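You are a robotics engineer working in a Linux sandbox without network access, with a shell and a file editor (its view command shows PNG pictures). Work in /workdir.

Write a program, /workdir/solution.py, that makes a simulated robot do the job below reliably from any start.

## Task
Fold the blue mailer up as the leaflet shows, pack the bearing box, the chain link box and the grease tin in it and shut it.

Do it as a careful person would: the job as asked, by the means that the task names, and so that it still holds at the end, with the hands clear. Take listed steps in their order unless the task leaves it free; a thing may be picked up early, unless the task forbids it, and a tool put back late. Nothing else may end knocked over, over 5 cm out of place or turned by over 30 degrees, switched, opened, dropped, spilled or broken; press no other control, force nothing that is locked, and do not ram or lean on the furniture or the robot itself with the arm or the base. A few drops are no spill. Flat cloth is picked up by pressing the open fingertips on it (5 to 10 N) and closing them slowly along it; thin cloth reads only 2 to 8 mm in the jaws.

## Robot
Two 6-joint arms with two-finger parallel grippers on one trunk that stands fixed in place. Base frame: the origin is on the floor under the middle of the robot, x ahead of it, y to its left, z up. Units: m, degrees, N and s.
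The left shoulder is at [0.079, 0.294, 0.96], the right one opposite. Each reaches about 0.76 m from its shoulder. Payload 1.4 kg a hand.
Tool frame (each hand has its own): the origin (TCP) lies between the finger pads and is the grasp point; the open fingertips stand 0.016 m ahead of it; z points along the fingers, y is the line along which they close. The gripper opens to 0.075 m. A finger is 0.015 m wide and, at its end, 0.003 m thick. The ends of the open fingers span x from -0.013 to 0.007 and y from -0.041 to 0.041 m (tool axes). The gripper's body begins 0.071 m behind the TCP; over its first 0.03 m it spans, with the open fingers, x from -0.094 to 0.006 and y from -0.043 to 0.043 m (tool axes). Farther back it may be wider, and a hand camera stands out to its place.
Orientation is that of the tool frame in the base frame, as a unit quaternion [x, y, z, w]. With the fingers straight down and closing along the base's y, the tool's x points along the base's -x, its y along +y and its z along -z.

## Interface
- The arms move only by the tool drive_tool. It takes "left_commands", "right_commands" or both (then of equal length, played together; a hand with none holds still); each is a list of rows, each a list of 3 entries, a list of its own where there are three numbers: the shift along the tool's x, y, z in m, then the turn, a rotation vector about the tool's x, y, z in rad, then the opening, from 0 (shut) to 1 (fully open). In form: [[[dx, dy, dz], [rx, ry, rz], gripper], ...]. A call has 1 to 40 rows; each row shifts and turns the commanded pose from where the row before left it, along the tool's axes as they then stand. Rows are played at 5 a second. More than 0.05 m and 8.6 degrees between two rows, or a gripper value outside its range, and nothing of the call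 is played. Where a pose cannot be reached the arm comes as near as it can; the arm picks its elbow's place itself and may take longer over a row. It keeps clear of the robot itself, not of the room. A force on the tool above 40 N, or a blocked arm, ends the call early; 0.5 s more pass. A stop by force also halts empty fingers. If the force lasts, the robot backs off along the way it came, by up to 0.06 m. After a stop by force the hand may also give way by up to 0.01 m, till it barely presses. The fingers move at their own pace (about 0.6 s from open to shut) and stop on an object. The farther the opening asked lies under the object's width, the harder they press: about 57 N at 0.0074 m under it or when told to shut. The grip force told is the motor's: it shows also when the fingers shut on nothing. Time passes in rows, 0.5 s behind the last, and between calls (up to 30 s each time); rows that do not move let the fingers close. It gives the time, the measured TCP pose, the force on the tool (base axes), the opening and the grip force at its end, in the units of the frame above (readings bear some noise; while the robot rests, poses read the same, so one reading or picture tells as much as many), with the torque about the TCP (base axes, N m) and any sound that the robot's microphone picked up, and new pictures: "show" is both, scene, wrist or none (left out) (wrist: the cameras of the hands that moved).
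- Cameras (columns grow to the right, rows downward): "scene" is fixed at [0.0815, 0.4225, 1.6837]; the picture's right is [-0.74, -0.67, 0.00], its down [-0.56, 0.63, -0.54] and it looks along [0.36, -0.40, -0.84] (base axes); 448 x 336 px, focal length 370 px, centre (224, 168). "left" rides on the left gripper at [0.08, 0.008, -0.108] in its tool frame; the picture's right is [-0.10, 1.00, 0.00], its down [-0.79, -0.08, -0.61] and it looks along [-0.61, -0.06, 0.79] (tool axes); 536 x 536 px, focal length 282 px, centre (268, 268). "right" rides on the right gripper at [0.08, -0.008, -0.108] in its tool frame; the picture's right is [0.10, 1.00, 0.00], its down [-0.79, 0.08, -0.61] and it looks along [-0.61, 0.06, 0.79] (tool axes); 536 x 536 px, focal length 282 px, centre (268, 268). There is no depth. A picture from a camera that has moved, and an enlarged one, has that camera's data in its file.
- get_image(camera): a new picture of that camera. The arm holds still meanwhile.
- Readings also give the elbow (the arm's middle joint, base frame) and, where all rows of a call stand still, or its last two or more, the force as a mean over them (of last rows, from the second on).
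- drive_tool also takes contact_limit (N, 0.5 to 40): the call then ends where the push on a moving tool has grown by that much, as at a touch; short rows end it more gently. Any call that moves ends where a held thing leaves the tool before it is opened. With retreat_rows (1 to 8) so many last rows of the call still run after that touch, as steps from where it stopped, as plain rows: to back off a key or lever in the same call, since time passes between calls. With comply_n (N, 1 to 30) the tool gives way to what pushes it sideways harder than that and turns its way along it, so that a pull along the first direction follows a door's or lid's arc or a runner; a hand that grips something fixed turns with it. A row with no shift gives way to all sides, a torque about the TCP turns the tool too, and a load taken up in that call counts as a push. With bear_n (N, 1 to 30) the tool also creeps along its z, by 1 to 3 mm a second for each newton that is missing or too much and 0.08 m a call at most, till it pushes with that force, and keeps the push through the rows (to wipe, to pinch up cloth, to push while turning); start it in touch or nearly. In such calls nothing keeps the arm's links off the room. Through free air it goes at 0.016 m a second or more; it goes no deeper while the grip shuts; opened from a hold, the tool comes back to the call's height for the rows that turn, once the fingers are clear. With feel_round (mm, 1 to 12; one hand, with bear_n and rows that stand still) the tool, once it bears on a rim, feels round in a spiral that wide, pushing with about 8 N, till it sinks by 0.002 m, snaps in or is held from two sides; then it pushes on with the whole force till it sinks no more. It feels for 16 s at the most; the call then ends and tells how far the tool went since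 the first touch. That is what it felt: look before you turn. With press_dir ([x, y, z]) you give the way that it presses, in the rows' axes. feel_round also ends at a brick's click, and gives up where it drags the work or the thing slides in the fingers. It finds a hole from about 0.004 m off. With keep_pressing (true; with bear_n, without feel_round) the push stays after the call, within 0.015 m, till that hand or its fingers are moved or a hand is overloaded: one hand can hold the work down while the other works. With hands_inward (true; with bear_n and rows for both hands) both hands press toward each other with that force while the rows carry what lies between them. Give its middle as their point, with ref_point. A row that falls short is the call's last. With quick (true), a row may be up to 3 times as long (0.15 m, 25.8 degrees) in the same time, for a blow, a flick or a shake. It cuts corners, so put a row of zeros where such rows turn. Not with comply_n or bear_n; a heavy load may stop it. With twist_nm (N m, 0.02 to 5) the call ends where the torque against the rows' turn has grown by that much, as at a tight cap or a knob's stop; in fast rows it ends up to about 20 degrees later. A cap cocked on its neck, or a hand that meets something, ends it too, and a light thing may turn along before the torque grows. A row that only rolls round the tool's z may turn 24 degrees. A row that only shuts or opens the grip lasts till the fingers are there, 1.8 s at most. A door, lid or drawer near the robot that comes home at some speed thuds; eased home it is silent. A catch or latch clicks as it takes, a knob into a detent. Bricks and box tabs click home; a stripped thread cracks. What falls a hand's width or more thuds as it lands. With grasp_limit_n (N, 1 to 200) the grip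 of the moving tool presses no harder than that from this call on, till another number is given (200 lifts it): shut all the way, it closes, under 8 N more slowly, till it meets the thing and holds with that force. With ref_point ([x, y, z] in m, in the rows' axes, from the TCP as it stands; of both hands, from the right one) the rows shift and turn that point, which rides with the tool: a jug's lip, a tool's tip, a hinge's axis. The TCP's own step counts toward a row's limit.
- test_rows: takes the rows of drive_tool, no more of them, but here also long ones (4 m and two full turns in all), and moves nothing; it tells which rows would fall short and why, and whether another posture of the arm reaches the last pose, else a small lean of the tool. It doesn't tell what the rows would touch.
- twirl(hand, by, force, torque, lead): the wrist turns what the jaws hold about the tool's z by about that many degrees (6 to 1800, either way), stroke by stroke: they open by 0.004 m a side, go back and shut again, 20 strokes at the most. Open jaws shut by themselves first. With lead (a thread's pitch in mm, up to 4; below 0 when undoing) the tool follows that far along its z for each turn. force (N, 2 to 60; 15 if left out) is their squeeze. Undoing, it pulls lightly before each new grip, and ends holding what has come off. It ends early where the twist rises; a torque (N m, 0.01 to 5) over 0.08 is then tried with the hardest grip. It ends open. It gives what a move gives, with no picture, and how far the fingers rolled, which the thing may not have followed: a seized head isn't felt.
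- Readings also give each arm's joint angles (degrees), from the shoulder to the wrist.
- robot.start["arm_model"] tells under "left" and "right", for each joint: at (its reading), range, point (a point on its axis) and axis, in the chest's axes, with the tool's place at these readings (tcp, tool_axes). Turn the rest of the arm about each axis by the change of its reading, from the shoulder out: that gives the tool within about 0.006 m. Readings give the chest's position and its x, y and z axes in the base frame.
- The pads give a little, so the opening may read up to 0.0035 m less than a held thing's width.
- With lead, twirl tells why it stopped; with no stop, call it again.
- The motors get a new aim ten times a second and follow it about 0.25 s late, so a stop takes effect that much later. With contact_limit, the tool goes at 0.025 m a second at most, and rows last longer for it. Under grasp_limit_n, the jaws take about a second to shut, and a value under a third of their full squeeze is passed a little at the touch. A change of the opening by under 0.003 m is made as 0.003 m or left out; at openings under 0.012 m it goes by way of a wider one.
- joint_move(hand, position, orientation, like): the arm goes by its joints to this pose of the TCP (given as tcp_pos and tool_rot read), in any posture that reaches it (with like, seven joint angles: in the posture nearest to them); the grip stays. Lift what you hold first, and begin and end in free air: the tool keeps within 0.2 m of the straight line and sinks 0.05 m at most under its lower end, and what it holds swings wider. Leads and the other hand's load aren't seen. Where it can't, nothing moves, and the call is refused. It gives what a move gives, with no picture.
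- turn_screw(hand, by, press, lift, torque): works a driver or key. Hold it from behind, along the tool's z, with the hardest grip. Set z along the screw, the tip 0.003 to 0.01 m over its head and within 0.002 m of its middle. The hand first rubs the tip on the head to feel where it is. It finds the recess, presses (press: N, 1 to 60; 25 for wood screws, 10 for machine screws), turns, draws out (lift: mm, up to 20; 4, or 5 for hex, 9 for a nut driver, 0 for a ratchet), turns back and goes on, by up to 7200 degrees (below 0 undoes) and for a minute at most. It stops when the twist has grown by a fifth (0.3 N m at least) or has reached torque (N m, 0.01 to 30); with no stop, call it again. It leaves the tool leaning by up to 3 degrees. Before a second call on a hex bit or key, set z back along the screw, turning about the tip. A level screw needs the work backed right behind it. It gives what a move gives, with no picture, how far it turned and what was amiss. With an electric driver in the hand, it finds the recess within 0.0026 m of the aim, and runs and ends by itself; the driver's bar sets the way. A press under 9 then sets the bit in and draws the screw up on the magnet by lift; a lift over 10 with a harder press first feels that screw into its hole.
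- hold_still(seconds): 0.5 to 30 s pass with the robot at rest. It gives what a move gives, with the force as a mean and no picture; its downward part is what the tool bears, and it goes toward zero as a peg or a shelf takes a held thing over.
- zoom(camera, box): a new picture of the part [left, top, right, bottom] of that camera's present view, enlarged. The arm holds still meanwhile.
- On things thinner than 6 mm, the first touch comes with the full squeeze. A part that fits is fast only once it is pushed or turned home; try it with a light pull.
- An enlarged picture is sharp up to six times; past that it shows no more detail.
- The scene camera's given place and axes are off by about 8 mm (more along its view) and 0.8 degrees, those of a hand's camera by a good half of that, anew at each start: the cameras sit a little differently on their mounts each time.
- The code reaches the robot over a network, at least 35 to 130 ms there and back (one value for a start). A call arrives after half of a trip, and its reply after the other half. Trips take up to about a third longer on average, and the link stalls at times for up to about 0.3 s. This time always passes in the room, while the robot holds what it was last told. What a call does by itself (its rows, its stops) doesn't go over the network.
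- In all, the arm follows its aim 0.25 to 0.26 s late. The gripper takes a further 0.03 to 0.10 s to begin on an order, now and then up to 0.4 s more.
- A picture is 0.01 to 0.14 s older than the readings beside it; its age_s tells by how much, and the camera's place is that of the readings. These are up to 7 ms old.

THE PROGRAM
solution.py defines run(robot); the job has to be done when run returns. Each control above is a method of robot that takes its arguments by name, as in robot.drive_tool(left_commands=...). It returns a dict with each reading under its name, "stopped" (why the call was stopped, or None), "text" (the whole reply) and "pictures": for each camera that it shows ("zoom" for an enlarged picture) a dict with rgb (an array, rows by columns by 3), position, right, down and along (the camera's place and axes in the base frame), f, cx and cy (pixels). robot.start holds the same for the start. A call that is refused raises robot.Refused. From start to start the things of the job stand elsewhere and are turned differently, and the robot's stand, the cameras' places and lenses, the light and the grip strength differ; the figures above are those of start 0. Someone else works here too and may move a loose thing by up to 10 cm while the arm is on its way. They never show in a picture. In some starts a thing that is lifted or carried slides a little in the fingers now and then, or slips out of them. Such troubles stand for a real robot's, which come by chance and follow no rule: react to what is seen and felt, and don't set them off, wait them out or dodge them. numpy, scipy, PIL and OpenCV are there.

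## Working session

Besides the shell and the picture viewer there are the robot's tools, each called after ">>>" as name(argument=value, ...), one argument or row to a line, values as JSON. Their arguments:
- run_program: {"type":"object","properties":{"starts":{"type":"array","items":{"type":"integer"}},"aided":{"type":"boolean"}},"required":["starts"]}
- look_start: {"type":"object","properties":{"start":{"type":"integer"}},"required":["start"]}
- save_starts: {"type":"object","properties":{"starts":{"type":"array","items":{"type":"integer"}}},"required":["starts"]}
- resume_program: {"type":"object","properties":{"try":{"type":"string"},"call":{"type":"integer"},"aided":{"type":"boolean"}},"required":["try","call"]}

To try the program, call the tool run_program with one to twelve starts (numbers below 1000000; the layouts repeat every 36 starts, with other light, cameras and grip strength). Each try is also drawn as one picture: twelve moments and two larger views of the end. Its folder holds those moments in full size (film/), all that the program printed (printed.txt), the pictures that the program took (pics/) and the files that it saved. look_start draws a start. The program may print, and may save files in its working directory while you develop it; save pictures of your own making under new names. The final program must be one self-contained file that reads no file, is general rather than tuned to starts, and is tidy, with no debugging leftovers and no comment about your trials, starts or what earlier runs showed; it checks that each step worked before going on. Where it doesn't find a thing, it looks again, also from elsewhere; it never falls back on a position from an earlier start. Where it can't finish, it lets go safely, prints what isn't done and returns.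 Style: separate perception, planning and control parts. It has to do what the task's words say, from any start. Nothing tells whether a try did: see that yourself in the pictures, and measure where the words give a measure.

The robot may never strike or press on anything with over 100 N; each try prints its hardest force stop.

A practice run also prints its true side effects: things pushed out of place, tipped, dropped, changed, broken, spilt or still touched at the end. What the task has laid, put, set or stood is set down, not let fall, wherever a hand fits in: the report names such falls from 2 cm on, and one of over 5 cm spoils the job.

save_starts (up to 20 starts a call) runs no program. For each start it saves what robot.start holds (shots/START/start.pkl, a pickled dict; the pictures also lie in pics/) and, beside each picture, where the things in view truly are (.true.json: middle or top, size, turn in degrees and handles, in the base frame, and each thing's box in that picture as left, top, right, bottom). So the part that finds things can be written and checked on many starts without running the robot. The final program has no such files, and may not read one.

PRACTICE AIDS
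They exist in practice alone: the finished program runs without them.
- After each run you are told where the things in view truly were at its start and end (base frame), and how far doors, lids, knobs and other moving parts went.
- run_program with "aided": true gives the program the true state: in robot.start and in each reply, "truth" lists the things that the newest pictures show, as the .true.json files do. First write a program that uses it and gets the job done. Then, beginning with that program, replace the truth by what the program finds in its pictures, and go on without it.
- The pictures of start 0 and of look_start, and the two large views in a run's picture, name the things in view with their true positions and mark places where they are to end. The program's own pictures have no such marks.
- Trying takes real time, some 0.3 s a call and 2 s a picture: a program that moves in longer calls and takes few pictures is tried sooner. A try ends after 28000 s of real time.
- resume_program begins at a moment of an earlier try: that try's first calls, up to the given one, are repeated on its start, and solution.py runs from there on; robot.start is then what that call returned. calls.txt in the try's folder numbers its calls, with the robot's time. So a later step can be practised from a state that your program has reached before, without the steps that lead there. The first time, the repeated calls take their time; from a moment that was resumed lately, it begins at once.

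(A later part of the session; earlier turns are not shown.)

>>> run_program(
  starts=[120,144,146,149,150,152,153,155,157,158,159,162],
  aided=true,
)

```text
start 120: the program ran to its end; ended at 1647 s after 570 calls; force stops 0; side effects: none; picture: runs/108_start120/film.png
truly, at the start (base frame, m): blue mailer middle [0.412, 0.268, 0.741], turned -110.0 degrees; bearing box middle [0.437, -0.225, 0.752], turned -171.0 degrees; blue mailer inside top [0.416, 0.266, 0.743], turned -110.0 degrees; chain link box middle [0.43, -0.151, 0.752], turned -178.0 degrees; grease tin middle [0.424, -0.079, 0.753], turned -175.0 degrees; blue mailer front wall middle [0.33, 0.297, 0.741], turned to 0.0 degrees (shut 90.0, open 0.0); blue mailer right front ear middle [0.292, 0.189, 0.741], turned to -0.0 degrees (shut 90.0, open 0.0); blue mailer right outer wall middle [0.37, 0.15, 0.741], turned to -0.0 degrees (shut 90.0, open 0.0); spares tray middle [0.43, -0.151, 0.745], turned -175.0 degrees; blue mailer right wall top middle [0.358, 0.117, 0.741], turned to 0.0 degrees (shut 90.0, open 0.0); blue mailer back wall middle [0.495, 0.237, 0.741], turned to -0.0 degrees (shut 90.0, open 0.0); blue mailer left front ear middle [0.37, 0.405, 0.741], turned to -0.0 degrees (shut 90.0, open 0.0); blue mailer right back ear middle [0.455, 0.13, 0.741], turned to 0.0 degrees (shut 90.0, open 0.0); blue mailer right inner wall middle [0.346, 0.085, 0.741], turned to 0.0 degrees (shut 90.0, open 0.0); blue mailer left outer wall middle [0.455, 0.385, 0.741], turned to -0.0 degrees (shut 90.0, open 0.0); blue mailer left wall top middle [0.467, 0.418, 0.741], turned to 0.0 degrees (shut 90.0, open 0.0)
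truly, at the end (base frame, m): blue mailer middle [0.387, 0.121, 0.741], turned -110.0 degrees; spares tray middle [0.433, -0.151, 0.745], turned -176.0 degrees; blue mailer left wall top middle [0.419, 0.205, 0.805], turned to 80.5 degrees (shut 90.0, open 0.0); blue mailer left front ear middle [0.389, 0.216, 0.772], turned to 89.6 degrees (shut 90.0, open 0.0); blue mailer left outer wall middle [0.42, 0.208, 0.773], turned to 89.6 degrees (shut 90.0, open 0.0); blue mailer left lid wing middle [0.417, 0.197, 0.779], turned to 90.4 degrees (shut 90.0, open 0.0); blue mailer left inner wall middle [0.417, 0.202, 0.775], turned to 98.8 degrees (shut 90.0, open 0.0); blue mailer front wall middle [0.334, 0.141, 0.773], turned to 89.4 degrees (shut 90.0, open 0.0); blue mailer tuck flap middle [0.337, 0.14, 0.773], turned to 88.5 degrees (shut 90.0, open 0.0); blue mailer right wall top middle [0.356, 0.036, 0.805], turned to 81.3 degrees (shut 90.0, open 0.0); blue mailer lid middle [0.388, 0.121, 0.803], turned to 91.1 degrees (shut 90.0, open 0.0); blue mailer right outer wall middle [0.355, 0.033, 0.773], turned to 89.6 degrees (shut 90.0, open 0.0); blue mailer right inner wall middle [0.357, 0.04, 0.775], turned to 98.0 degrees (shut 90.0, open 0.0); mailer leaflet middle [0.695, -0.162, 0.873], turned -89.0 degrees; blue mailer back wall middle [0.44, 0.101, 0.773], turned to 90.9 degrees (shut 90.0, open 0.0)
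truly, parts that move: blue mailer front wall turns from 90 (shut) to 0 (open) degrees: 0 at the start, 0 to 151.2 on the way, 89.4 at the end; blue mailer right front ear turns from 90 (shut) to 0 (open) degrees: -0 at the start, -34.9 to 166.9 on the way, 89.5 at the end; blue mailer right outer wall turns from 90 (shut) to 0 (open) degrees: -0 at the start, -3.2 to 90.4 on the way, 89.6 at the end; blue mailer right wall top turns from 90 (shut) to 0 (open) degrees: 0 at the start, -0.7 to 97.9 on the way, 81.3 at the end; blue mailer back wall turns from 90 (shut) to 0 (open) degrees: -0 at the start, -0 to 91.2 on the way, 90.9 at the end; blue mailer left front ear turns from 90 (shut) to 0 (open) degrees: -0 at the start, -37.9 to 170.2 on the way, 89.6 at the end; blue mailer right back ear turns from 90 (shut) to 0 (open) degrees: 0 at the start, -36.5 to 169.1 on the way, 89.5 at the end; blue mailer right inner wall turns from 90 (shut) to 0 (open) degrees: 0 at the start, -0.5 to 111.7 on the way, 98 at the end

start 144: the program ran to its end; ended at 1654 s after 567 calls; force stops 0; side effects: none; picture: runs/108_start144/film.png
truly, at the start (base frame, m): blue mailer middle [0.488, 0.246, 0.741], turned -85.0 degrees; bearing box middle [0.511, -0.099, 0.752], turned -27.0 degrees; blue mailer inside top [0.492, 0.246, 0.743], turned -85.0 degrees; chain link box middle [0.473, -0.162, 0.752], turned -34.0 degrees; grease tin middle [0.436, -0.224, 0.753], turned -31.0 degrees; blue mailer right front ear middle [0.412, 0.124, 0.741], turned to -0.0 degrees (shut 90.0, open 0.0); blue mailer front wall middle [0.401, 0.238, 0.741], turned to 0.0 degrees (shut 90.0, open 0.0); blue mailer right outer wall middle [0.499, 0.121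, 0.741], turned to -0.0 degrees (shut 90.0, open 0.0); blue mailer right wall top middle [0.502, 0.087, 0.741], turned to 0.0 degrees (shut 90.0, open 0.0); blue mailer right inner wall middle [0.505, 0.053, 0.741], turned to 0.0 degrees (shut 90.0, open 0.0); blue mailer left front ear middle [0.392, 0.353, 0.741], turned to -0.0 degrees (shut 90.0, open 0.0); blue mailer right back ear middle [0.584, 0.139, 0.741], turned to 0.0 degrees (shut 90.0, open 0.0); blue mailer left outer wall middle [0.477, 0.37, 0.741], turned to -0.0 degrees (shut 90.0, open 0.0); blue mailer back wall middle [0.576, 0.254, 0.741], turned to -0.0 degrees (shut 90.0, open 0.0); spares tray middle [0.473, -0.162, 0.745], turned -31.0 degrees; blue mailer left wall top middle [0.474, 0.405, 0.741], turned to 0.0 degrees (shut 90.0, open 0.0)
truly, at the end (base frame, m): blue mailer middle [0.401, 0.122, 0.741], turned -111.0 degrees; spares tray middle [0.473, -0.162, 0.745], turned -31.0 degrees; blue mailer left wall top middle [0.433, 0.206, 0.805], turned to 80.7 degrees (shut 90.0, open 0.0); blue mailer left front ear middle [0.403, 0.217, 0.772], turned to 89.5 degrees (shut 90.0, open 0.0); blue mailer left lid wing middle [0.427, 0.198, 0.792], turned to 93.4 degrees (shut 90.0, open 0.0); blue mailer left outer wall middle [0.434, 0.209, 0.773], turned to 89.6 degrees (shut 90.0, open 0.0); blue mailer left inner wall middle [0.431, 0.202, 0.775], turned to 98.6 degrees (shut 90.0, open 0.0); blue mailer tuck flap middle [0.351, 0.14, 0.796], turned to 98.7 degrees (shut 90.0, open 0.0); blue mailer front wall middle [0.348, 0.142, 0.773], turned to 89.5 degrees (shut 90.0, open 0.0); blue mailer lid middle [0.402, 0.121, 0.814], turned to 78.9 degrees (shut 90.0, open 0.0);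 blue mailer right wall top middle [0.369, 0.037, 0.805], turned to 81.1 degrees (shut 90.0, open 0.0); blue mailer right lid wing middle [0.369, 0.046, 0.792], turned to 90.8 degrees (shut 90.0, open 0.0); blue mailer right outer wall middle [0.367, 0.034, 0.773], turned to 89.6 degrees (shut 90.0, open 0.0); blue mailer right inner wall middle [0.37, 0.041, 0.775], turned to 98.2 degrees (shut 90.0, open 0.0)
truly, parts that move: blue mailer right front ear turns from 90 (shut) to 0 (open) degrees: -0 at the start, -30.9 to 167.4 on the way, 89.5 at the end; blue mailer front wall turns from 90 (shut) to 0 (open) degrees: 0 at the start, 0 to 150 on the way, 89.5 at the end; blue mailer right outer wall turns from 90 (shut) to 0 (open) degrees: -0 at the start, -2.9 to 90.4 on the way, 89.6 at the end; blue mailer right wall top turns from 90 (shut) to 0 (open) degrees: 0 at the start, -0.6 to 98.8 on the way, 81.1 at the end; blue mailer right inner wall turns from 90 (shut) to 0 (open) degrees: 0 at the start, -0.7 to 109.4 on the way, 98.2 at the end; blue mailer left front ear turns from 90 (shut) to 0 (open) degrees: -0 at the start, -34 to 170.4 on the way, 89.5 at the end; blue mailer right back ear turns from 90 (shut) to 0 (open) degrees: 0 at the start, -35.9 to 172 on the way, 89.5 at the end; blue mailer left outer wall turns from 90 (shut) to 0 (open) degrees: -0 at the start, -0 to 90.4 on the way, 89.6 at the end

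start 146: the program ran to its end; ended at 1420 s after 500 calls; force stops 0; side effects: none; picture: runs/108_start146/film.png
truly, at the start (base frame, m): blue mailer middle [0.441, 0.263, 0.741], turned -69.0 degrees; bearing box middle [0.427, -0.133, 0.752], turned 98.0 degrees; blue mailer inside top [0.445, 0.264, 0.743], turned -69.0 degrees; chain link box middle [0.501, -0.128, 0.752], turned 91.0 degrees; grease tin middle [0.573, -0.123, 0.753], turned 94.0 degrees; blue mailer front wall middle [0.359, 0.232, 0.741], turned to 0.0 degrees (shut 90.0, open 0.0); blue mailer right front ear middle [0.401, 0.125, 0.741], turned to -0.0 degrees (shut 90.0, open 0.0); blue mailer left front ear middle [0.32, 0.34, 0.741], turned to -0.0 degrees (shut 90.0, open 0.0); blue mailer right outer wall middle [0.485, 0.146, 0.741], turned to -0.0 degrees (shut 90.0, open 0.0); blue mailer left outer wall middle [0.398, 0.38, 0.741], turned to -0.0 degrees (shut 90.0, open 0.0); blue mailer right wall top middle [0.498, 0.113, 0.741], turned to 0.0 degrees (shut 90.0, open 0.0); blue mailer left wall top middle [0.385, 0.413, 0.741], turned to 0.0 degrees (shut 90.0, open 0.0); blue mailer right inner wall middle [0.51, 0.081, 0.741], turned to 0.0 degrees (shut 90.0, open 0.0); blue mailer back wall middle [0.524, 0.294, 0.741], turned to -0.0 degrees (shut 90.0, open 0.0); blue mailer left inner wall middle [0.373, 0.445, 0.741], turned to 0.0 degrees (shut 90.0, open 0.0); blue mailer right back ear middle [0.563, 0.186, 0.741], turned to 0.0 degrees (shut 90.0, open 0.0)
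truly, at the end (base frame, m): blue mailer middle [0.395, 0.115, 0.741], turned -111.0 degrees; blue mailer left wall top middle [0.427, 0.2, 0.805], turned to 81.0 degrees (shut 90.0, open 0.0); blue mailer left front ear middle [0.397, 0.211, 0.772], turned to 89.6 degrees (shut 90.0, open 0.0); spares tray middle [0.501, -0.128, 0.745], turned 94.0 degrees; blue mailer left outer wall middle [0.428, 0.203, 0.773], turned to 89.6 degrees (shut 90.0, open 0.0); blue mailer left lid wing middle [0.425, 0.192, 0.78], turned to 89.1 degrees (shut 90.0, open 0.0); blue mailer left inner wall middle [0.425, 0.196, 0.775], turned to 98.3 degrees (shut 90.0, open 0.0); blue mailer right wall top middle [0.363, 0.031, 0.805], turned to 80.9 degrees (shut 90.0, open 0.0); blue mailer front wall middle [0.342, 0.135, 0.773], turned to 89.4 degrees (shut 90.0, open 0.0); blue mailer tuck flap middle [0.345, 0.134, 0.773], turned to 89.0 degrees (shut 90.0, open 0.0); blue mailer lid middle [0.395, 0.115, 0.803], turned to 90.6 degrees (shut 90.0, open 0.0); blue mailer right outer wall middle [0.362, 0.028, 0.773], turned to 89.6 degrees (shut 90.0, open 0.0); blue mailer right inner wall middle [0.365, 0.034, 0.775], turned to 98.3 degrees (shut 90.0, open 0.0)
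truly, parts that move: blue mailer front wall turns from 90 (shut) to 0 (open) degrees: 0 at the start, 0 to 148.7 on the way, 89.4 at the end; blue mailer right front ear turns from 90 (shut) to 0 (open) degrees: -0 at the start, -27.4 to 169.6 on the way, 89.5 at the end; blue mailer left front ear turns from 90 (shut) to 0 (open) degrees: -0 at the start, -29.5 to 171.8 on the way, 89.6 at the end; blue mailer right outer wall turns from 90 (shut) to 0 (open) degrees: -0 at the start, -3.5 to 90.5 on the way, 89.6 at the end; blue mailer left outer wall turns from 90 (shut) to 0 (open) degrees: -0 at the start, -0 to 90.4 on the way, 89.6 at the end; blue mailer right wall top turns from 90 (shut) to 0 (open) degrees: 0 at the start, -0.2 to 98.5 on the way, 80.9 at the end; blue mailer left wall top turns from 90 (shut) to 0 (open) degrees: 0 at the start, -0.1 to 99.4 on the way, 81 at the end; blue mailer right inner wall turns from 90 (shut) to 0 (open) degrees: 0 at the start, 0 to 109.1 on the way, 98.3 at the end

start 149: the program ran to its end; ended at 1534 s after 533 calls; force stops 0; side effects: none; picture: runs/108_start149/film.png
truly, at the start (base frame, m): blue mailer middle [0.345, 0.087, 0.741], turned -83.0 degrees; bearing box middle [0.467, -0.253, 0.752], turned -83.0 degrees; blue mailer inside top [0.349, 0.088, 0.743], turned -83.0 degrees; chain link box middle [0.393, -0.256, 0.752], turned -90.0 degrees; grease tin middle [0.321, -0.259, 0.753], turned -87.0 degrees; blue mailer front wall middle [0.258, 0.076, 0.741], turned to 0.0 degrees (shut 90.0, open 0.0); spares tray middle [0.393, -0.256, 0.745], turned -87.0 degrees; blue mailer right inner wall middle [0.369, -0.106, 0.741], turned to 0.0 degrees (shut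 90.0, open 0.0); blue mailer back wall middle [0.433, 0.098, 0.741], turned to -0.0 degrees (shut 90.0, open 0.0); blue mailer left outer wall middle [0.33, 0.211, 0.741], turned to -0.0 degrees (shut 90.0, open 0.0); blue mailer left front ear middle [0.245, 0.191, 0.741], turned to -0.0 degrees (shut 90.0, open 0.0); blue mailer right outer wall middle [0.361, -0.037, 0.741], turned to -0.0 degrees (shut 90.0, open 0.0); blue mailer right front ear middle [0.274, -0.038, 0.741], turned to -0.0 degrees (shut 90.0, open 0.0); blue mailer right wall top middle [0.365, -0.072, 0.741], turned to 0.0 degrees (shut 90.0, open 0.0); blue mailer left back ear middle [0.417, 0.212, 0.741], turned to 0.0 degrees (shut 90.0, open 0.0); blue mailer left wall top middle [0.326, 0.246, 0.741], turned to 0.0 degrees (shut 90.0, open 0.0)
truly, at the end (base frame, m): spares tray middle [0.392, -0.257, 0.745], turned -87.0 degrees; blue mailer left wall top middle [0.422, 0.2, 0.805], turned to 81.1 degrees (shut 90.0, open 0.0); blue mailer left front ear middle [0.392, 0.211, 0.772], turned to 89.5 degrees (shut 90.0, open 0.0); mailer leaflet middle [0.641, -0.32, 0.873], turned -90.0 degrees; blue mailer left outer wall middle [0.423, 0.203, 0.773], turned to 89.6 degrees (shut 90.0, open 0.0); blue mailer left lid wing middle [0.42, 0.192, 0.779], turned to 91.1 degrees (shut 90.0, open 0.0); blue mailer left inner wall middle [0.421, 0.196, 0.775], turned to 98.2 degrees (shut 90.0, open 0.0); blue mailer right wall top middle [0.358, 0.032, 0.805], turned to 87.5 degrees (shut 90.0, open 0.0); blue mailer front wall middle [0.337, 0.136, 0.773], turned to 89.4 degrees (shut 90.0, open 0.0); blue mailer tuck flap middle [0.339, 0.135, 0.773], turned to 88.5 degrees (shut 90.0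, open 0.0); blue mailer lid middle [0.39, 0.116, 0.803], turned to 91.1 degrees (shut 90.0, open 0.0); blue mailer right outer wall middle [0.356, 0.028, 0.773], turned to 89.6 degrees (shut 90.0, open 0.0); blue mailer right inner wall middle [0.359, 0.035, 0.774], turned to 91.9 degrees (shut 90.0, open 0.0); blue mailer right lid wing middle [0.362, 0.039, 0.779], turned to 91.7 degrees (shut 90.0, open 0.0)
truly, parts that move: blue mailer front wall turns from 90 (shut) to 0 (open) degrees: 0 at the start, 0 to 151.9 on the way, 89.4 at the end; blue mailer right inner wall turns from 90 (shut) to 0 (open) degrees: 0 at the start, -0.8 to 110.3 on the way, 91.9 at the end; blue mailer back wall turns from 90 (shut) to 0 (open) degrees: -0 at the start, -0 to 91.2 on the way, 91 at the end; blue mailer left outer wall turns from 90 (shut) to 0 (open) degrees: -0 at the start, -0 to 90.4 on the way, 89.6 at the end; blue mailer left front ear turns from 90 (shut) to 0 (open) degrees: -0 at the start, -39.9 to 169.6 on the way, 89.5 at the end; blue mailer right outer wall turns from 90 (shut) to 0 (open) degrees: -0 at the start, -3.4 to 90.5 on the way, 89.6 at the end; blue mailer right front ear turns from 90 (shut) to 0 (open) degrees: -0 at the start, -37.1 to 169.4 on the way, 89.5 at the end; blue mailer right wall top turns from 90 (shut) to 0 (open) degrees: 0 at the start, -0.8 to 96.1 on the way, 87.5 at the end

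start 150: the program ran to its end; ended at 1641 s after 570 calls; force stops 0; side effects: none; picture: runs/108_start150/film.png
truly, at the start (base frame, m): blue mailer middle [0.473, 0.274, 0.741], turned -62.0 degrees; bearing box middle [0.553, -0.098, 0.752], turned -95.0 degrees; blue mailer inside top [0.477, 0.276, 0.743], turned -62.0 degrees; chain link box middle [0.48, -0.086, 0.752], turned -102.0 degrees; grease tin middle [0.409, -0.074, 0.753], turned -99.0 degrees; blue mailer front wall middle [0.396, 0.232, 0.741], turned to 0.0 degrees (shut 90.0, open 0.0); blue mailer left front ear middle [0.343, 0.334, 0.741], turned to -0.0 degrees (shut 90.0, open 0.0); blue mailer right front ear middle [0.452, 0.132, 0.741], turned to -0.0 degrees (shut 90.0, open 0.0); blue mailer left outer wall middle [0.414, 0.384, 0.741], turned to -0.0 degrees (shut 90.0, open 0.0); blue mailer left wall top middle [0.398, 0.415, 0.741], turned to 0.0 degrees (shut 90.0, open 0.0); blue mailer right outer wall middle [0.533, 0.164, 0.741], turned to -0.0 degrees (shut 90.0, open 0.0); blue mailer left inner wall middle [0.381, 0.445, 0.741], turned to 0.0 degrees (shut 90.0, open 0.0); blue mailer back wall middle [0.551, 0.316, 0.741], turned to -0.0 degrees (shut 90.0, open 0.0); blue mailer right wall top middle [0.549, 0.133, 0.741], turned to 0.0 degrees (shut 90.0, open 0.0); blue mailer left back ear middle [0.495, 0.416, 0.741], turned to 0.0 degrees (shut 90.0, open 0.0); blue mailer right inner wall middle [0.566, 0.103, 0.741], turned to 0.0 degrees (shut 90.0, open 0.0)
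truly, at the end (base frame, m): blue mailer left wall top middle [0.429, 0.203, 0.805], turned to 84.4 degrees (shut 90.0, open 0.0); blue mailer left front ear middle [0.399, 0.214, 0.772], turned to 89.6 degrees (shut 90.0, open 0.0); blue mailer left outer wall middle [0.43, 0.206, 0.773], turned to 89.6 degrees (shut 90.0, open 0.0); blue mailer left lid wing middle [0.427, 0.196, 0.78], turned to 89.1 degrees (shut 90.0, open 0.0); blue mailer left inner wall middle [0.427, 0.2, 0.774], turned to 94.9 degrees (shut 90.0, open 0.0); spares tray middle [0.48, -0.086, 0.745], turned -99.0 degrees; blue mailer front wall middle [0.344, 0.139, 0.773], turned to 89.4 degrees (shut 90.0, open 0.0); blue mailer right wall top middle [0.365, 0.035, 0.805], turned to 82.0 degrees (shut 90.0, open 0.0); blue mailer tuck flap middle [0.346, 0.138, 0.773], turned to 89.0 degrees (shut 90.0, open 0.0); blue mailer lid middle [0.397, 0.119, 0.803], turned to 90.6 degrees (shut 90.0, open 0.0); blue mailer right outer wall middle [0.364, 0.031, 0.773], turned to 89.6 degrees (shut 90.0, open 0.0); blue mailer right inner wall middle [0.366, 0.038, 0.774], turned to 97.2 degrees (shut 90.0, open 0.0); blue mailer right lid wing middle [0.369, 0.042, 0.78], turned to 91.0 degrees (shut 90.0, open 0.0)
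truly, parts that move: blue mailer front wall turns from 90 (shut) to 0 (open) degrees: 0 at the start, 0 to 149.6 on the way, 89.4 at the end; blue mailer left front ear turns from 90 (shut) to 0 (open) degrees: -0 at the start, -24.8 to 171.5 on the way, 89.6 at the end; blue mailer right front ear turns from 90 (shut) to 0 (open) degrees: -0 at the start, -29.5 to 171.3 on the way, 89.5 at the end; blue mailer left outer wall turns from 90 (shut) to 0 (open) degrees: -0 at the start, -0 to 90.4 on the way, 89.6 at the end; blue mailer left wall top turns from 90 (shut) to 0 (open) degrees: 0 at the start, -0.3 to 99.4 on the way, 84.4 at the end; blue mailer right outer wall turns from 90 (shut) to 0 (open) degrees: -0 at the start, -3.1 to 90.5 on the way, 89.6 at the end; blue mailer left inner wall turns from 90 (shut) to 0 (open) degrees: 0 at the start, -0.2 to 106.9 on the way, 94.9 at the end; blue mailer back wall turns from 90 (shut) to 0 (open) degrees: -0 at the start, -0 to 91.2 on the way, 91 at the end

start 152: the program ran to its end; ended at 1726 s after 597 calls; force stops 0; side effects: none; picture: runs/108_start152/film.png
truly, at the start (base frame, m): blue mailer middle [0.409, 0.237, 0.741], turned -76.0 degrees; bearing box middle [0.432, -0.215, 0.752], turned -171.0 degrees; blue mailer inside top [0.413, 0.238, 0.743], turned -76.0 degrees; chain link box middle [0.425, -0.142, 0.752], turned -178.0 degrees; grease tin middle [0.419, -0.07, 0.753], turned -175.0 degrees; blue mailer front wall middle [0.324, 0.215, 0.741], turned to 0.0 degrees (shut 90.0, open 0.0); blue mailer right front ear middle [0.353, 0.104, 0.741], turned to -0.0 degrees (shut 90.0, open 0.0); spares tray middle [0.425, -0.142, 0.745], turned -175.0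 degrees; blue mailer right outer wall middle [0.439, 0.115, 0.741], turned to -0.0 degrees (shut 90.0, open 0.0); blue mailer left front ear middle [0.297, 0.327, 0.741], turned to -0.0 degrees (shut 90.0, open 0.0); blue mailer right wall top middle [0.448, 0.082, 0.741], turned to 0.0 degrees (shut 90.0, open 0.0); blue mailer back wall middle [0.494, 0.258, 0.741], turned to -0.0 degrees (shut 90.0, open 0.0); blue mailer left outer wall middle [0.378, 0.358, 0.741], turned to -0.0 degrees (shut 90.0, open 0.0); blue mailer right back ear middle [0.521, 0.146, 0.741], turned to 0.0 degrees (shut 90.0, open 0.0); blue mailer right inner wall middle [0.456, 0.048, 0.741], turned to 0.0 degrees (shut 90.0, open 0.0); blue mailer left wall top middle [0.37, 0.392, 0.741], turned to 0.0 degrees (shut 90.0, open 0.0)
truly, at the end (base frame, m): blue mailer middle [0.38, 0.117, 0.741], turned -110.0 degrees; spares tray middle [0.425, -0.142, 0.745], turned -175.0 degrees; blue mailer left wall top middle [0.412, 0.202, 0.805], turned to 80.2 degrees (shut 90.0, open 0.0); blue mailer left front ear middle [0.382, 0.213, 0.772], turned to 89.5 degrees (shut 90.0, open 0.0); blue mailer left outer wall middle [0.413, 0.205, 0.773], turned to 89.6 degrees (shut 90.0, open 0.0); blue mailer left lid wing middle [0.41, 0.194, 0.779], turned to 89.1 degrees (shut 90.0, open 0.0); blue mailer left inner wall middle [0.41, 0.198, 0.775], turned to 99.1 degrees (shut 90.0, open 0.0); blue mailer right wall top middle [0.349, 0.032, 0.805], turned to 82.7 degrees (shut 90.0, open 0.0); blue mailer front wall middle [0.327, 0.137, 0.773], turned to 89.3 degrees (shut 90.0, open 0.0); blue mailer tuck flap middle [0.33, 0.136, 0.773], turned to 88.6 degrees (shut 90.0, open 0.0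); mailer leaflet middle [0.639, -0.155, 0.873], turned -91.0 degrees; blue mailer lid middle [0.381, 0.117, 0.803], turned to 91.0 degrees (shut 90.0, open 0.0); blue mailer right outer wall middle [0.348, 0.029, 0.773], turned to 89.6 degrees (shut 90.0, open 0.0); blue mailer right inner wall middle [0.35, 0.036, 0.774], turned to 96.6 degrees (shut 90.0, open 0.0); blue mailer right lid wing middle [0.353, 0.04, 0.779], turned to 90.1 degrees (shut 90.0, open 0.0); blue mailer right front ear middle [0.319, 0.044, 0.772], turned to 89.5 degrees (shut 90.0, open 0.0)
truly, parts that move: blue mailer front wall turns from 90 (shut) to 0 (open) degrees: 0 at the start, 0 to 151.1 on the way, 89.3 at the end; blue mailer right front ear turns from 90 (shut) to 0 (open) degrees: -0 at the start, -34.5 to 164.7 on the way, 89.5 at the end; blue mailer right outer wall turns from 90 (shut) to 0 (open) degrees: -0 at the start, -3.6 to 90.4 on the way, 89.6 at the end; blue mailer left front ear turns from 90 (shut) to 0 (open) degrees: -0 at the start, -37.5 to 168.2 on the way, 89.5 at the end; blue mailer right wall top turns from 90 (shut) to 0 (open) degrees: 0 at the start, -0.6 to 97.5 on the way, 82.7 at the end; blue mailer back wall turns from 90 (shut) to 0 (open) degrees: -0 at the start, -0 to 91.2 on the way, 91 at the end; blue mailer left outer wall turns from 90 (shut) to 0 (open) degrees: -0 at the start, -0 to 90.4 on the way, 89.6 at the end; blue mailer right back ear turns from 90 (shut) to 0 (open) degrees: 0 at the start, -36.1 to 166 on the way, 89.5 at the end

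start 153: the program ran to its end; ended at 1772 s after 612 calls; force stops 0; side effects: none; picture: runs/108_start153/film.png
truly, at the start (base frame, m): blue mailer middle [0.46, 0.157, 0.741], turned -76.0 degrees; bearing box middle [0.447, -0.235, 0.752], turned -28.0 degrees; blue mailer inside top [0.464, 0.158, 0.743], turned -76.0 degrees; chain link box middle [0.408, -0.298, 0.752], turned -35.0 degrees; grease tin middle [0.37, -0.359, 0.753], turned -32.0 degrees; blue mailer front wall middle [0.375, 0.136, 0.741], turned to 0.0 degrees (shut 90.0, open 0.0); blue mailer right front ear middle [0.403, 0.025, 0.741], turned to -0.0 degrees (shut 90.0, open 0.0); spares tray middle [0.408, -0.298, 0.745], turned -32.0 degrees; blue mailer left front ear middle [0.349, 0.248, 0.741], turned to -0.0 degrees (shut 90.0, open 0.0); blue mailer right outer wall middle [0.489, 0.035, 0.741], turned to -0.0 degrees (shut 90.0, open 0.0); blue mailer right wall top middle [0.498, 0.002, 0.741], turned to 0.0 degrees (shut 90.0, open 0.0); blue mailer left outer wall middle [0.431, 0.278, 0.741], turned to -0.0 degrees (shut 90.0, open 0.0); blue mailer right inner wall middle [0.506, -0.032, 0.741], turned to 0.0 degrees (shut 90.0, open 0.0); blue mailer back wall middle [0.546, 0.178, 0.741], turned to -0.0 degrees (shut 90.0, open 0.0); blue mailer left wall top middle [0.423, 0.312, 0.741], turned to 0.0 degrees (shut 90.0, open 0.0); blue mailer right back ear middle [0.571, 0.066, 0.741], turned to 0.0 degrees (shut 90.0, open 0.0)
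truly, at the end (base frame, m): blue mailer middle [0.377, 0.119, 0.741], turned -110.0 degrees; spares tray middle [0.41, -0.299, 0.745], turned -31.0 degrees; blue mailer left wall top middle [0.407, 0.204, 0.805], turned to 80.6 degrees (shut 90.0, open 0.0); blue mailer left front ear middle [0.377, 0.215, 0.772], turned to 89.5 degrees (shut 90.0, open 0.0); blue mailer left outer wall middle [0.408, 0.207, 0.773], turned to 89.6 degrees (shut 90.0, open 0.0); blue mailer left lid wing middle [0.405, 0.196, 0.779], turned to 90.9 degrees (shut 90.0, open 0.0); blue mailer left inner wall middle [0.406, 0.201, 0.775], turned to 98.7 degrees (shut 90.0, open 0.0); blue mailer front wall middle [0.323, 0.139, 0.773], turned to 89.4 degrees (shut 90.0, open 0.0); blue mailer tuck flap middle [0.326, 0.138, 0.772], turned to 88.5 degrees (shut 90.0, open 0.0); blue mailer right wall top middle [0.346, 0.034, 0.805], turned to 80.9 degrees (shut 90.0, open 0.0); blue mailer lid middle [0.377, 0.119, 0.802], turned to 91.1 degrees (shut 90.0, open 0.0); mailer leaflet middle [0.675, -0.298, 0.873], turned -95.0 degrees; blue mailer right outer wall middle [0.345, 0.031, 0.773], turned to 89.6 degrees (shut 90.0, open 0.0); blue mailer right inner wall middle [0.347, 0.038, 0.775], turned to 98.4 degrees (shut 90.0, open 0.0); blue mailer back wall middle [0.429, 0.1, 0.773], turned to 91.0 degrees (shut 90.0, open 0.0)
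truly, parts that move: blue mailer front wall turns from 90 (shut) to 0 (open) degrees: 0 at the start, 0 to 151.5 on the way, 89.4 at the end; blue mailer right front ear turns from 90 (shut) to 0 (open) degrees: -0 at the start, -35.8 to 170.9 on the way, 89.5 at the end; blue mailer left front ear turns from 90 (shut) to 0 (open) degrees: -0 at the start, -38.8 to 166.2 on the way, 89.5 at the end; blue mailer right outer wall turns from 90 (shut) to 0 (open) degrees: -0 at the start, -5.4 to 90.5 on the way, 89.6 at the end; blue mailer right wall top turns from 90 (shut) to 0 (open) degrees: 0 at the start, -0.7 to 97.8 on the way, 80.9 at the end; blue mailer left outer wall turns from 90 (shut) to 0 (open) degrees: -0 at the start, -0 to 90.4 on the way, 89.6 at the end; blue mailer right inner wall turns from 90 (shut) to 0 (open) degrees: 0 at the start, -0.7 to 111.7 on the way, 98.4 at the end; blue mailer back wall turns from 90 (shut) to 0 (open) degrees: -0 at the start, -0 to 91.2 on the way, 91 at the end

start 155: the program ran to its end; ended at 1566 s after 527 calls; force stops 0; side effects: none; picture: runs/108_start155/film.png
truly, at the start (base frame, m): blue mailer middle [0.444, 0.207, 0.741], turned -104.0 degrees; bearing box middle [0.472, -0.124, 0.752], turned -89.0 degrees; blue mailer inside top [0.447, 0.206, 0.743], turned -104.0 degrees; chain link box middle [0.398, -0.12, 0.752], turned -96.0 degrees; grease tin middle [0.326, -0.117, 0.753], turned -93.0 degrees; blue mailer front wall middle [0.358, 0.228, 0.741], turned to 0.0 degrees (shut 90.0, open 0.0); spares tray middle [0.398, -0.12, 0.745], turned -93.0 degrees; blue mailer right front ear middle [0.332, 0.116, 0.741], turned to -0.0 degrees (shut 90.0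, open 0.0); blue mailer left front ear middle [0.387, 0.34, 0.741], turned to -0.0 degrees (shut 90.0, open 0.0); blue mailer right inner wall middle [0.397, 0.019, 0.741], turned to 0.0 degrees (shut 90.0, open 0.0); blue mailer right outer wall middle [0.414, 0.086, 0.741], turned to -0.0 degrees (shut 90.0, open 0.0); blue mailer right wall top middle [0.406, 0.052, 0.741], turned to 0.0 degrees (shut 90.0, open 0.0); blue mailer left outer wall middle [0.473, 0.329, 0.741], turned to -0.0 degrees (shut 90.0, open 0.0); blue mailer back wall middle [0.529, 0.187, 0.741], turned to -0.0 degrees (shut 90.0, open 0.0); blue mailer left wall top middle [0.481, 0.363, 0.741], turned to 0.0 degrees (shut 90.0, open 0.0); blue mailer right back ear middle [0.5, 0.075, 0.741], turned to 0.0 degrees (shut 90.0, open 0.0)
truly, at the end (base frame, m): blue mailer middle [0.395, 0.122, 0.741], turned -110.0 degrees; spares tray middle [0.398, -0.12, 0.745], turned -93.0 degrees; blue mailer left wall top middle [0.426, 0.206, 0.805], turned to 81.4 degrees (shut 90.0, open 0.0); blue mailer left front ear middle [0.396, 0.217, 0.772], turned to 89.6 degrees (shut 90.0, open 0.0); blue mailer left outer wall middle [0.427, 0.21, 0.773], turned to 89.6 degrees (shut 90.0, open 0.0); blue mailer left lid wing middle [0.424, 0.199, 0.78], turned to 89.1 degrees (shut 90.0, open 0.0); blue mailer left inner wall middle [0.424, 0.203, 0.775], turned to 97.8 degrees (shut 90.0, open 0.0); mailer leaflet middle [0.641, -0.22, 0.873], turned -90.0 degrees; blue mailer front wall middle [0.341, 0.141, 0.773], turned to 89.3 degrees (shut 90.0, open 0.0); blue mailer tuck flap middle [0.344, 0.14, 0.774], turned to 89.4 degrees (shut 90.0, open 0.0); blue mailer right wall top middle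 [0.364, 0.037, 0.805], turned to 80.2 degrees (shut 90.0, open 0.0); blue mailer lid middle [0.395, 0.122, 0.803], turned to 90.2 degrees (shut 90.0, open 0.0); blue mailer right outer wall middle [0.362, 0.034, 0.773], turned to 89.6 degrees (shut 90.0, open 0.0); blue mailer right inner wall middle [0.365, 0.041, 0.775], turned to 99.0 degrees (shut 90.0, open 0.0); blue mailer right lid wing middle [0.367, 0.045, 0.78], turned to 90.4 degrees (shut 90.0, open 0.0)
truly, parts that move: blue mailer front wall turns from 90 (shut) to 0 (open) degrees: 0 at the start, 0 to 150.1 on the way, 89.3 at the end; blue mailer right front ear turns from 90 (shut) to 0 (open) degrees: -0 at the start, -31.2 to 170.3 on the way, 89.5 at the end; blue mailer left front ear turns from 90 (shut) to 0 (open) degrees: -0 at the start, -34.3 to 172 on the way, 89.6 at the end; blue mailer right inner wall turns from 90 (shut) to 0 (open) degrees: 0 at the start, 0 to 109.2 on the way, 99 at the end; blue mailer right outer wall turns from 90 (shut) to 0 (open) degrees: -0 at the start, -2 to 90.4 on the way, 89.6 at the end; blue mailer right wall top turns from 90 (shut) to 0 (open) degrees: 0 at the start, -0.3 to 94.4 on the way, 80.2 at the end; blue mailer left outer wall turns from 90 (shut) to 0 (open) degrees: -0 at the start, -0 to 90.4 on the way, 89.6 at the end; blue mailer back wall turns from 90 (shut) to 0 (open) degrees: -0 at the start, -0 to 91.2 on the way, 91 at the end

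start 157: the program ran to its end; ended at 1682 s after 577 calls; force stops 0; side effects: none; picture: runs/108_start157/film.png
truly, at the start (base frame, m): blue mailer middle [0.456, 0.28, 0.741], turned -110.0 degrees; bearing box middle [0.411, -0.231, 0.752], turned 179.0 degrees; blue mailer inside top [0.46, 0.279, 0.743], turned -110.0 degrees; chain link box middle [0.418, -0.157, 0.752], turned 172.0 degrees; grease tin middle [0.424, -0.085, 0.753], turned 175.0 degrees; spares tray middle [0.418, -0.157, 0.745], turned 175.0 degrees; blue mailer right front ear middle [0.335, 0.202, 0.741], turned to -0.0 degrees (shut 90.0, open 0.0); blue mailer front wall middle [0.373, 0.311, 0.741], turned to 0.0 degrees (shut 90.0, open 0.0); blue mailer right outer wall middle [0.413, 0.163, 0.741], turned to -0.0 degrees (shut 90.0, open 0.0); blue mailer right inner wall middle [0.389, 0.098, 0.741], turned to 0.0 degrees (shut 90.0, open 0.0); blue mailer right wall top middle [0.401, 0.13, 0.741], turned to 0.0 degrees (shut 90.0, open 0.0); blue mailer right back ear middle [0.497, 0.142, 0.741], turned to 0.0 degrees (shut 90.0, open 0.0); blue mailer left front ear middle [0.414, 0.418, 0.741], turned to -0.0 degrees (shut 90.0, open 0.0); blue mailer back wall middle [0.539, 0.25, 0.741], turned to -0.0 degrees (shut 90.0, open 0.0); blue mailer left outer wall middle [0.499, 0.398, 0.741], turned to -0.0 degrees (shut 90.0, open 0.0); blue mailer left wall top middle [0.511, 0.43, 0.741], turned to 0.0 degrees (shut 90.0, open 0.0)
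truly, at the end (base frame, m): blue mailer middle [0.392, 0.116, 0.741], turned -111.0 degrees; spares tray middle [0.418, -0.157, 0.745], turned 175.0 degrees; blue mailer left wall top middle [0.424, 0.201, 0.805], turned to 80.3 degrees (shut 90.0, open 0.0); blue mailer left front ear middle [0.394, 0.212, 0.772], turned to 89.5 degrees (shut 90.0, open 0.0); blue mailer left outer wall middle [0.425, 0.204, 0.773], turned to 89.6 degrees (shut 90.0, open 0.0); blue mailer left lid wing middle [0.422, 0.193, 0.78], turned to 89.0 degrees (shut 90.0, open 0.0); blue mailer left inner wall middle [0.422, 0.197, 0.775], turned to 98.9 degrees (shut 90.0, open 0.0); blue mailer right wall top middle [0.36, 0.032, 0.805], turned to 80.7 degrees (shut 90.0, open 0.0); blue mailer front wall middle [0.339, 0.136, 0.773], turned to 89.5 degrees (shut 90.0, open 0.0); blue mailer tuck flap middle [0.342, 0.135, 0.773], turned to 88.8 degrees (shut 90.0, open 0.0); blue mailer right outer wall middle [0.359, 0.029, 0.773], turned to 89.6 degrees (shut 90.0, open 0.0); blue mailer right inner wall middle [0.362, 0.035, 0.775], turned to 98.6 degrees (shut 90.0, open 0.0); blue mailer right lid wing middle [0.365, 0.04, 0.78], turned to 92.7 degrees (shut 90.0, open 0.0); blue mailer lid middle [0.393, 0.116, 0.803], turned to 90.8 degrees (shut 90.0, open 0.0); blue mailer right front ear middle [0.331, 0.043, 0.772], turned to 89.5 degrees (shut 90.0, open 0.0)
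truly, parts that move: blue mailer right front ear turns from 90 (shut) to 0 (open) degrees: -0 at the start, -42.1 to 167 on the way, 89.5 at the end; blue mailer front wall turns from 90 (shut) to 0 (open) degrees: 0 at the start, 0 to 153.3 on the way, 89.5 at the end; blue mailer right outer wall turns from 90 (shut) to 0 (open) degrees: -0 at the start, -2.3 to 90.4 on the way, 89.6 at the end; blue mailer right inner wall turns from 90 (shut) to 0 (open) degrees: 0 at the start, -0.3 to 112.7 on the way, 98.6 at the end; blue mailer right wall top turns from 90 (shut) to 0 (open) degrees: 0 at the start, -0.6 to 93.8 on the way, 80.7 at the end; blue mailer right back ear turns from 90 (shut) to 0 (open) degrees: 0 at the start, -35.6 to 165.4 on the way, 89.5 at the end; blue mailer left front ear turns from 90 (shut) to 0 (open) degrees: -0 at the start, -44.5 to 168.7 on the way, 89.5 at the end; blue mailer back wall turns from 90 (shut) to 0 (open) degrees: -0 at the start, -0 to 150 on the way, 90.9 at the end

start 158: the program ran to its end; ended at 1684 s after 590 calls; force stops 0; side effects: none; picture: runs/108_start158/film.png
truly, at the start (base frame, m): blue mailer middle [0.395, 0.088, 0.741], turned -96.0 degrees; bearing box middle [0.472, -0.389, 0.752], turned -177.0 degrees; blue mailer inside top [0.399, 0.088, 0.743], turned -96.0 degrees; chain link box middle [0.474, -0.315, 0.752], turned 176.0 degrees; grease tin middle [0.476, -0.243, 0.753], turned 179.0 degrees; blue mailer right front ear middle [0.296, -0.017, 0.741], turned to -0.0 degrees (shut 90.0, open 0.0); blue mailer front wall middle [0.307, 0.097, 0.741], turned to 0.0 degrees (shut 90.0, open 0.0); blue mailer right outer wall middle [0.381, -0.036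, 0.741], turned to -0.0 degrees (shut 90.0, open 0.0); blue mailer right wall top middle [0.378, -0.071, 0.741], turned to 0.0 degrees (shut 90.0, open 0.0); blue mailer right inner wall middle [0.374, -0.105, 0.741], turned to 0.0 degrees (shut 90.0, open 0.0); blue mailer left front ear middle [0.321, 0.212, 0.741], turned to -0.0 degrees (shut 90.0, open 0.0); blue mailer right back ear middle [0.469, -0.035, 0.741], turned to 0.0 degrees (shut 90.0, open 0.0); blue mailer back wall middle [0.482, 0.079, 0.741], turned to -0.0 degrees (shut 90.0, open 0.0); blue mailer left outer wall middle [0.408, 0.212, 0.741], turned to -0.0 degrees (shut 90.0, open 0.0); spares tray middle [0.474, -0.315, 0.745], turned 179.0 degrees; blue mailer left wall top middle [0.411, 0.247, 0.741], turned to 0.0 degrees (shut 90.0, open 0.0)
truly, at the end (base frame, m): blue mailer middle [0.381, 0.12, 0.741], turned -110.0 degrees; spares tray middle [0.474, -0.315, 0.745], turned 179.0 degrees; blue mailer left wall top middle [0.412, 0.205, 0.805], turned to 82.0 degrees (shut 90.0, open 0.0); blue mailer left front ear middle [0.382, 0.215, 0.772], turned to 89.5 degrees (shut 90.0, open 0.0); blue mailer left outer wall middle [0.413, 0.208, 0.773], turned to 89.6 degrees (shut 90.0, open 0.0); blue mailer left inner wall middle [0.411, 0.201, 0.774], turned to 97.3 degrees (shut 90.0, open 0.0); blue mailer left lid wing middle [0.41, 0.195, 0.779], turned to 92.8 degrees (shut 90.0, open 0.0); blue mailer front wall middle [0.328, 0.139, 0.773], turned to 89.4 degrees (shut 90.0, open 0.0); blue mailer tuck flap middle [0.331, 0.138, 0.772], turned to 88.1 degrees (shut 90.0, open 0.0); mailer leaflet middle [0.668, -0.319, 0.873], turned -92.0 degrees; blue mailer right wall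 top middle [0.35, 0.035, 0.805], turned to 85.5 degrees (shut 90.0, open 0.0); blue mailer lid middle [0.382, 0.12, 0.802], turned to 91.5 degrees (shut 90.0, open 0.0); blue mailer right outer wall middle [0.349, 0.032, 0.773], turned to 89.6 degrees (shut 90.0, open 0.0); blue mailer right inner wall middle [0.352, 0.039, 0.774], turned to 93.9 degrees (shut 90.0, open 0.0); blue mailer right lid wing middle [0.355, 0.043, 0.779], turned to 91.7 degrees (shut 90.0, open 0.0)
truly, parts that move: blue mailer right front ear turns from 90 (shut) to 0 (open) degrees: -0 at the start, -33.1 to 169.5 on the way, 89.5 at the end; blue mailer front wall turns from 90 (shut) to 0 (open) degrees: 0 at the start, 0 to 150.7 on the way, 89.4 at the end; blue mailer right outer wall turns from 90 (shut) to 0 (open) degrees: -0 at the start, -2.8 to 90.5 on the way, 89.6 at the end; blue mailer right wall top turns from 90 (shut) to 0 (open) degrees: 0 at the start, -0.4 to 95.1 on the way, 85.5 at the end; blue mailer right inner wall turns from 90 (shut) to 0 (open) degrees: 0 at the start, -0.3 to 110.1 on the way, 93.9 at the end; blue mailer left front ear turns from 90 (shut) to 0 (open) degrees: -0 at the start, -36.1 to 168.4 on the way, 89.5 at the end; blue mailer right back ear turns from 90 (shut) to 0 (open) degrees: 0 at the start, -34.8 to 172 on the way, 89.5 at the end; blue mailer back wall turns from 90 (shut) to 0 (open) degrees: -0 at the start, -0 to 149.8 on the way, 90.8 at the end

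start 159: the program ran to its end; ended at 1643 s after 548 calls; force stops 0; side effects: none; picture: runs/108_start159/film.png
truly, at the start (base frame, m): blue mailer middle [0.479, 0.129, 0.741], turned -71.0 degrees; bearing box middle [0.529, -0.41, 0.752], turned -170.0 degrees; blue mailer inside top [0.483, 0.131, 0.743], turned -71.0 degrees; chain link box middle [0.521, -0.337, 0.752], turned -177.0 degrees; grease tin middle [0.513, -0.265, 0.753], turned -174.0 degrees; blue mailer front wall middle [0.396, 0.101, 0.741], turned to 0.0 degrees (shut 90.0, open 0.0); blue mailer left front ear middle [0.36, 0.211, 0.741], turned to -0.0 degrees (shut 90.0, open 0.0); blue mailer right front ear middle [0.434, -0.007, 0.741], turned to -0.0 degrees (shut 90.0, open 0.0); blue mailer left outer wall middle [0.439, 0.248, 0.741], turned to -0.0 degrees (shut 90.0, open 0.0); blue mailer right outer wall middle [0.519, 0.011, 0.741], turned to -0.0 degrees (shut 90.0, open 0.0); blue mailer left wall top middle [0.428, 0.281, 0.741], turned to 0.0 degrees (shut 90.0, open 0.0); blue mailer right wall top middle [0.53, -0.022, 0.741], turned to 0.0 degrees (shut 90.0, open 0.0); blue mailer left inner wall middle [0.417, 0.313, 0.741], turned to 0.0 degrees (shut 90.0, open 0.0); blue mailer right inner wall middle [0.541, -0.055, 0.741], turned to 0.0 degrees (shut 90.0, open 0.0); blue mailer back wall middle [0.563, 0.157, 0.741], turned to -0.0 degrees (shut 90.0, open 0.0); blue mailer left back ear middle [0.525, 0.266, 0.741], turned to 0.0 degrees (shut 90.0, open 0.0)
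truly, at the end (base frame, m): blue mailer middle [0.397, 0.115, 0.741], turned -111.0 degrees; spares tray middle [0.521, -0.337, 0.745], turned -174.0 degrees; blue mailer left wall top middle [0.43, 0.199, 0.805], turned to 81.3 degrees (shut 90.0, open 0.0); blue mailer left front ear middle [0.4, 0.211, 0.772], turned to 89.5 degrees (shut 90.0, open 0.0); blue mailer left outer wall middle [0.431, 0.202, 0.773], turned to 89.6 degrees (shut 90.0, open 0.0); blue mailer left lid wing middle [0.428, 0.192, 0.78], turned to 89.0 degrees (shut 90.0, open 0.0); blue mailer left inner wall middle [0.429, 0.196, 0.775], turned to 98.0 degrees (shut 90.0, open 0.0); blue mailer right wall top middle [0.365, 0.031, 0.805], turned to 80.1 degrees (shut 90.0, open 0.0); blue mailer front wall middle [0.345, 0.136, 0.773], turned to 89.4 degrees (shut 90.0, open 0.0); blue mailer tuck flap middle [0.347, 0.134, 0.773], turned to 88.7 degrees (shut 90.0, open 0.0); blue mailer right outer wall middle [0.364, 0.028, 0.773], turned to 89.6 degrees (shut 90.0, open 0.0); blue mailer lid middle [0.398, 0.115, 0.803], turned to 90.9 degrees (shut 90.0, open 0.0); blue mailer right inner wall middle [0.366, 0.034, 0.775], turned to 99.2 degrees (shut 90.0, open 0.0)
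truly, parts that move: blue mailer front wall turns from 90 (shut) to 0 (open) degrees: 0 at the start, 0 to 151.1 on the way, 89.4 at the end; blue mailer left front ear turns from 90 (shut) to 0 (open) degrees: -0 at the start, -37.5 to 168.4 on the way, 89.5 at the end; blue mailer right front ear turns from 90 (shut) to 0 (open) degrees: -0 at the start, -34.6 to 170 on the way, 89.5 at the end; blue mailer left outer wall turns from 90 (shut) to 0 (open) degrees: -0 at the start, -0 to 90.4 on the way, 89.6 at the end; blue mailer right outer wall turns from 90 (shut) to 0 (open) degrees: -0 at the start, -3.2 to 90.5 on the way, 89.6 at the end; blue mailer left wall top turns from 90 (shut) to 0 (open) degrees: 0 at the start, -0.1 to 99.1 on the way, 81.3 at the end; blue mailer right wall top turns from 90 (shut) to 0 (open) degrees: 0 at the start, -0.7 to 94.4 on the way, 80.1 at the end; blue mailer left inner wall turns from 90 (shut) to 0 (open) degrees: 0 at the start, -0.1 to 107.7 on the way, 98 at the end

start 162: the program ran to its end; ended at 1763 s after 588 calls; force stops 0; side effects: none; picture: runs/108_start162/film.png
truly, at the start (base frame, m): blue mailer middle [0.422, 0.224, 0.741], turned -123.0 degrees; bearing box middle [0.397, -0.154, 0.752], turned -6.0 degrees; blue mailer inside top [0.425, 0.222, 0.743], turned -123.0 degrees; chain link box middle [0.384, -0.227, 0.752], turned -13.0 degrees; grease tin middle [0.372, -0.298, 0.753], turned -10.0 degrees; blue mailer right front ear middle [0.286, 0.176, 0.741], turned to -0.0 degrees (shut 90.0, open 0.0); blue mailer right outer wall middle [0.353, 0.12, 0.741], turned to -0.0 degrees (shut 90.0, open 0.0); blue mailer right wall top middle [0.334,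 0.091, 0.741], turned to 0.0 degrees (shut 90.0, open 0.0); blue mailer right inner wall middle [0.315, 0.062, 0.741], turned to 0.0 degrees (shut 90.0, open 0.0); blue mailer front wall middle [0.349, 0.273, 0.741], turned to 0.0 degrees (shut 90.0, open 0.0); blue mailer right back ear middle [0.431, 0.08, 0.741], turned to 0.0 degrees (shut 90.0, open 0.0); blue mailer back wall middle [0.495, 0.175, 0.741], turned to -0.0 degrees (shut 90.0, open 0.0); blue mailer left front ear middle [0.413, 0.368, 0.741], turned to -0.0 degrees (shut 90.0, open 0.0); blue mailer right lid wing middle [0.509, 0.04, 0.741], turned to 0.0 degrees (shut 90.0, open 0.0); blue mailer left outer wall middle [0.491, 0.328, 0.741], turned to -0.0 degrees (shut 90.0, open 0.0); blue mailer lid middle [0.567, 0.128, 0.741], turned to -0.0 degrees (shut 90.0, open 0.0)
truly, at the end (base frame, m): spares tray middle [0.384, -0.227, 0.745], turned -10.0 degrees; blue mailer left wall top middle [0.41, 0.203, 0.805], turned to 82.0 degrees (shut 90.0, open 0.0); blue mailer left front ear middle [0.381, 0.215, 0.772], turned to 89.5 degrees (shut 90.0, open 0.0); blue mailer left outer wall middle [0.412, 0.206, 0.773], turned to 89.6 degrees (shut 90.0, open 0.0); blue mailer left lid wing middle [0.409, 0.196, 0.779], turned to 89.1 degrees (shut 90.0, open 0.0); blue mailer left inner wall middle [0.409, 0.2, 0.774], turned to 97.3 degrees (shut 90.0, open 0.0); mailer leaflet middle [0.646, -0.24, 0.873], turned -92.0 degrees; blue mailer front wall middle [0.325, 0.14, 0.773], turned to 89.4 degrees (shut 90.0, open 0.0); blue mailer right wall top middle [0.345, 0.035, 0.805], turned to 80.7 degrees (shut 90.0, open 0.0); blue mailer lid middle [0.378, 0.119, 0.802], turned to 91.4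 degrees (shut 90.0, open 0.0); blue mailer right outer wall middle [0.344, 0.032, 0.773], turned to 89.6 degrees (shut 90.0, open 0.0); blue mailer right inner wall middle [0.346, 0.039, 0.775], turned to 98.5 degrees (shut 90.0, open 0.0); blue mailer back wall middle [0.43, 0.099, 0.773], turned to 91.0 degrees (shut 90.0, open 0.0)
truly, parts that move: blue mailer right front ear turns from 90 (shut) to 0 (open) degrees: -0 at the start, -34.3 to 168.2 on the way, 89.5 at the end; blue mailer right outer wall turns from 90 (shut) to 0 (open) degrees: -0 at the start, -2.5 to 90.5 on the way, 89.6 at the end; blue mailer right wall top turns from 90 (shut) to 0 (open) degrees: 0 at the start, -0.5 to 95.5 on the way, 80.7 at the end; blue mailer right inner wall turns from 90 (shut) to 0 (open) degrees: 0 at the start, -0.4 to 109.4 on the way, 98.5 at the end; blue mailer front wall turns from 90 (shut) to 0 (open) degrees: 0 at the start, 0 to 151.1 on the way, 89.4 at the end; blue mailer right back ear turns from 90 (shut) to 0 (open) degrees: 0 at the start, -34.1 to 172 on the way, 89.5 at the end; blue mailer back wall turns from 90 (shut) to 0 (open) degrees: -0 at the start, -0 to 91.2 on the way, 91 at the end; blue mailer left front ear turns from 90 (shut) to 0 (open) degrees: -0 at the start, -37.3 to 165.3 on the way, 89.5 at the end
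```

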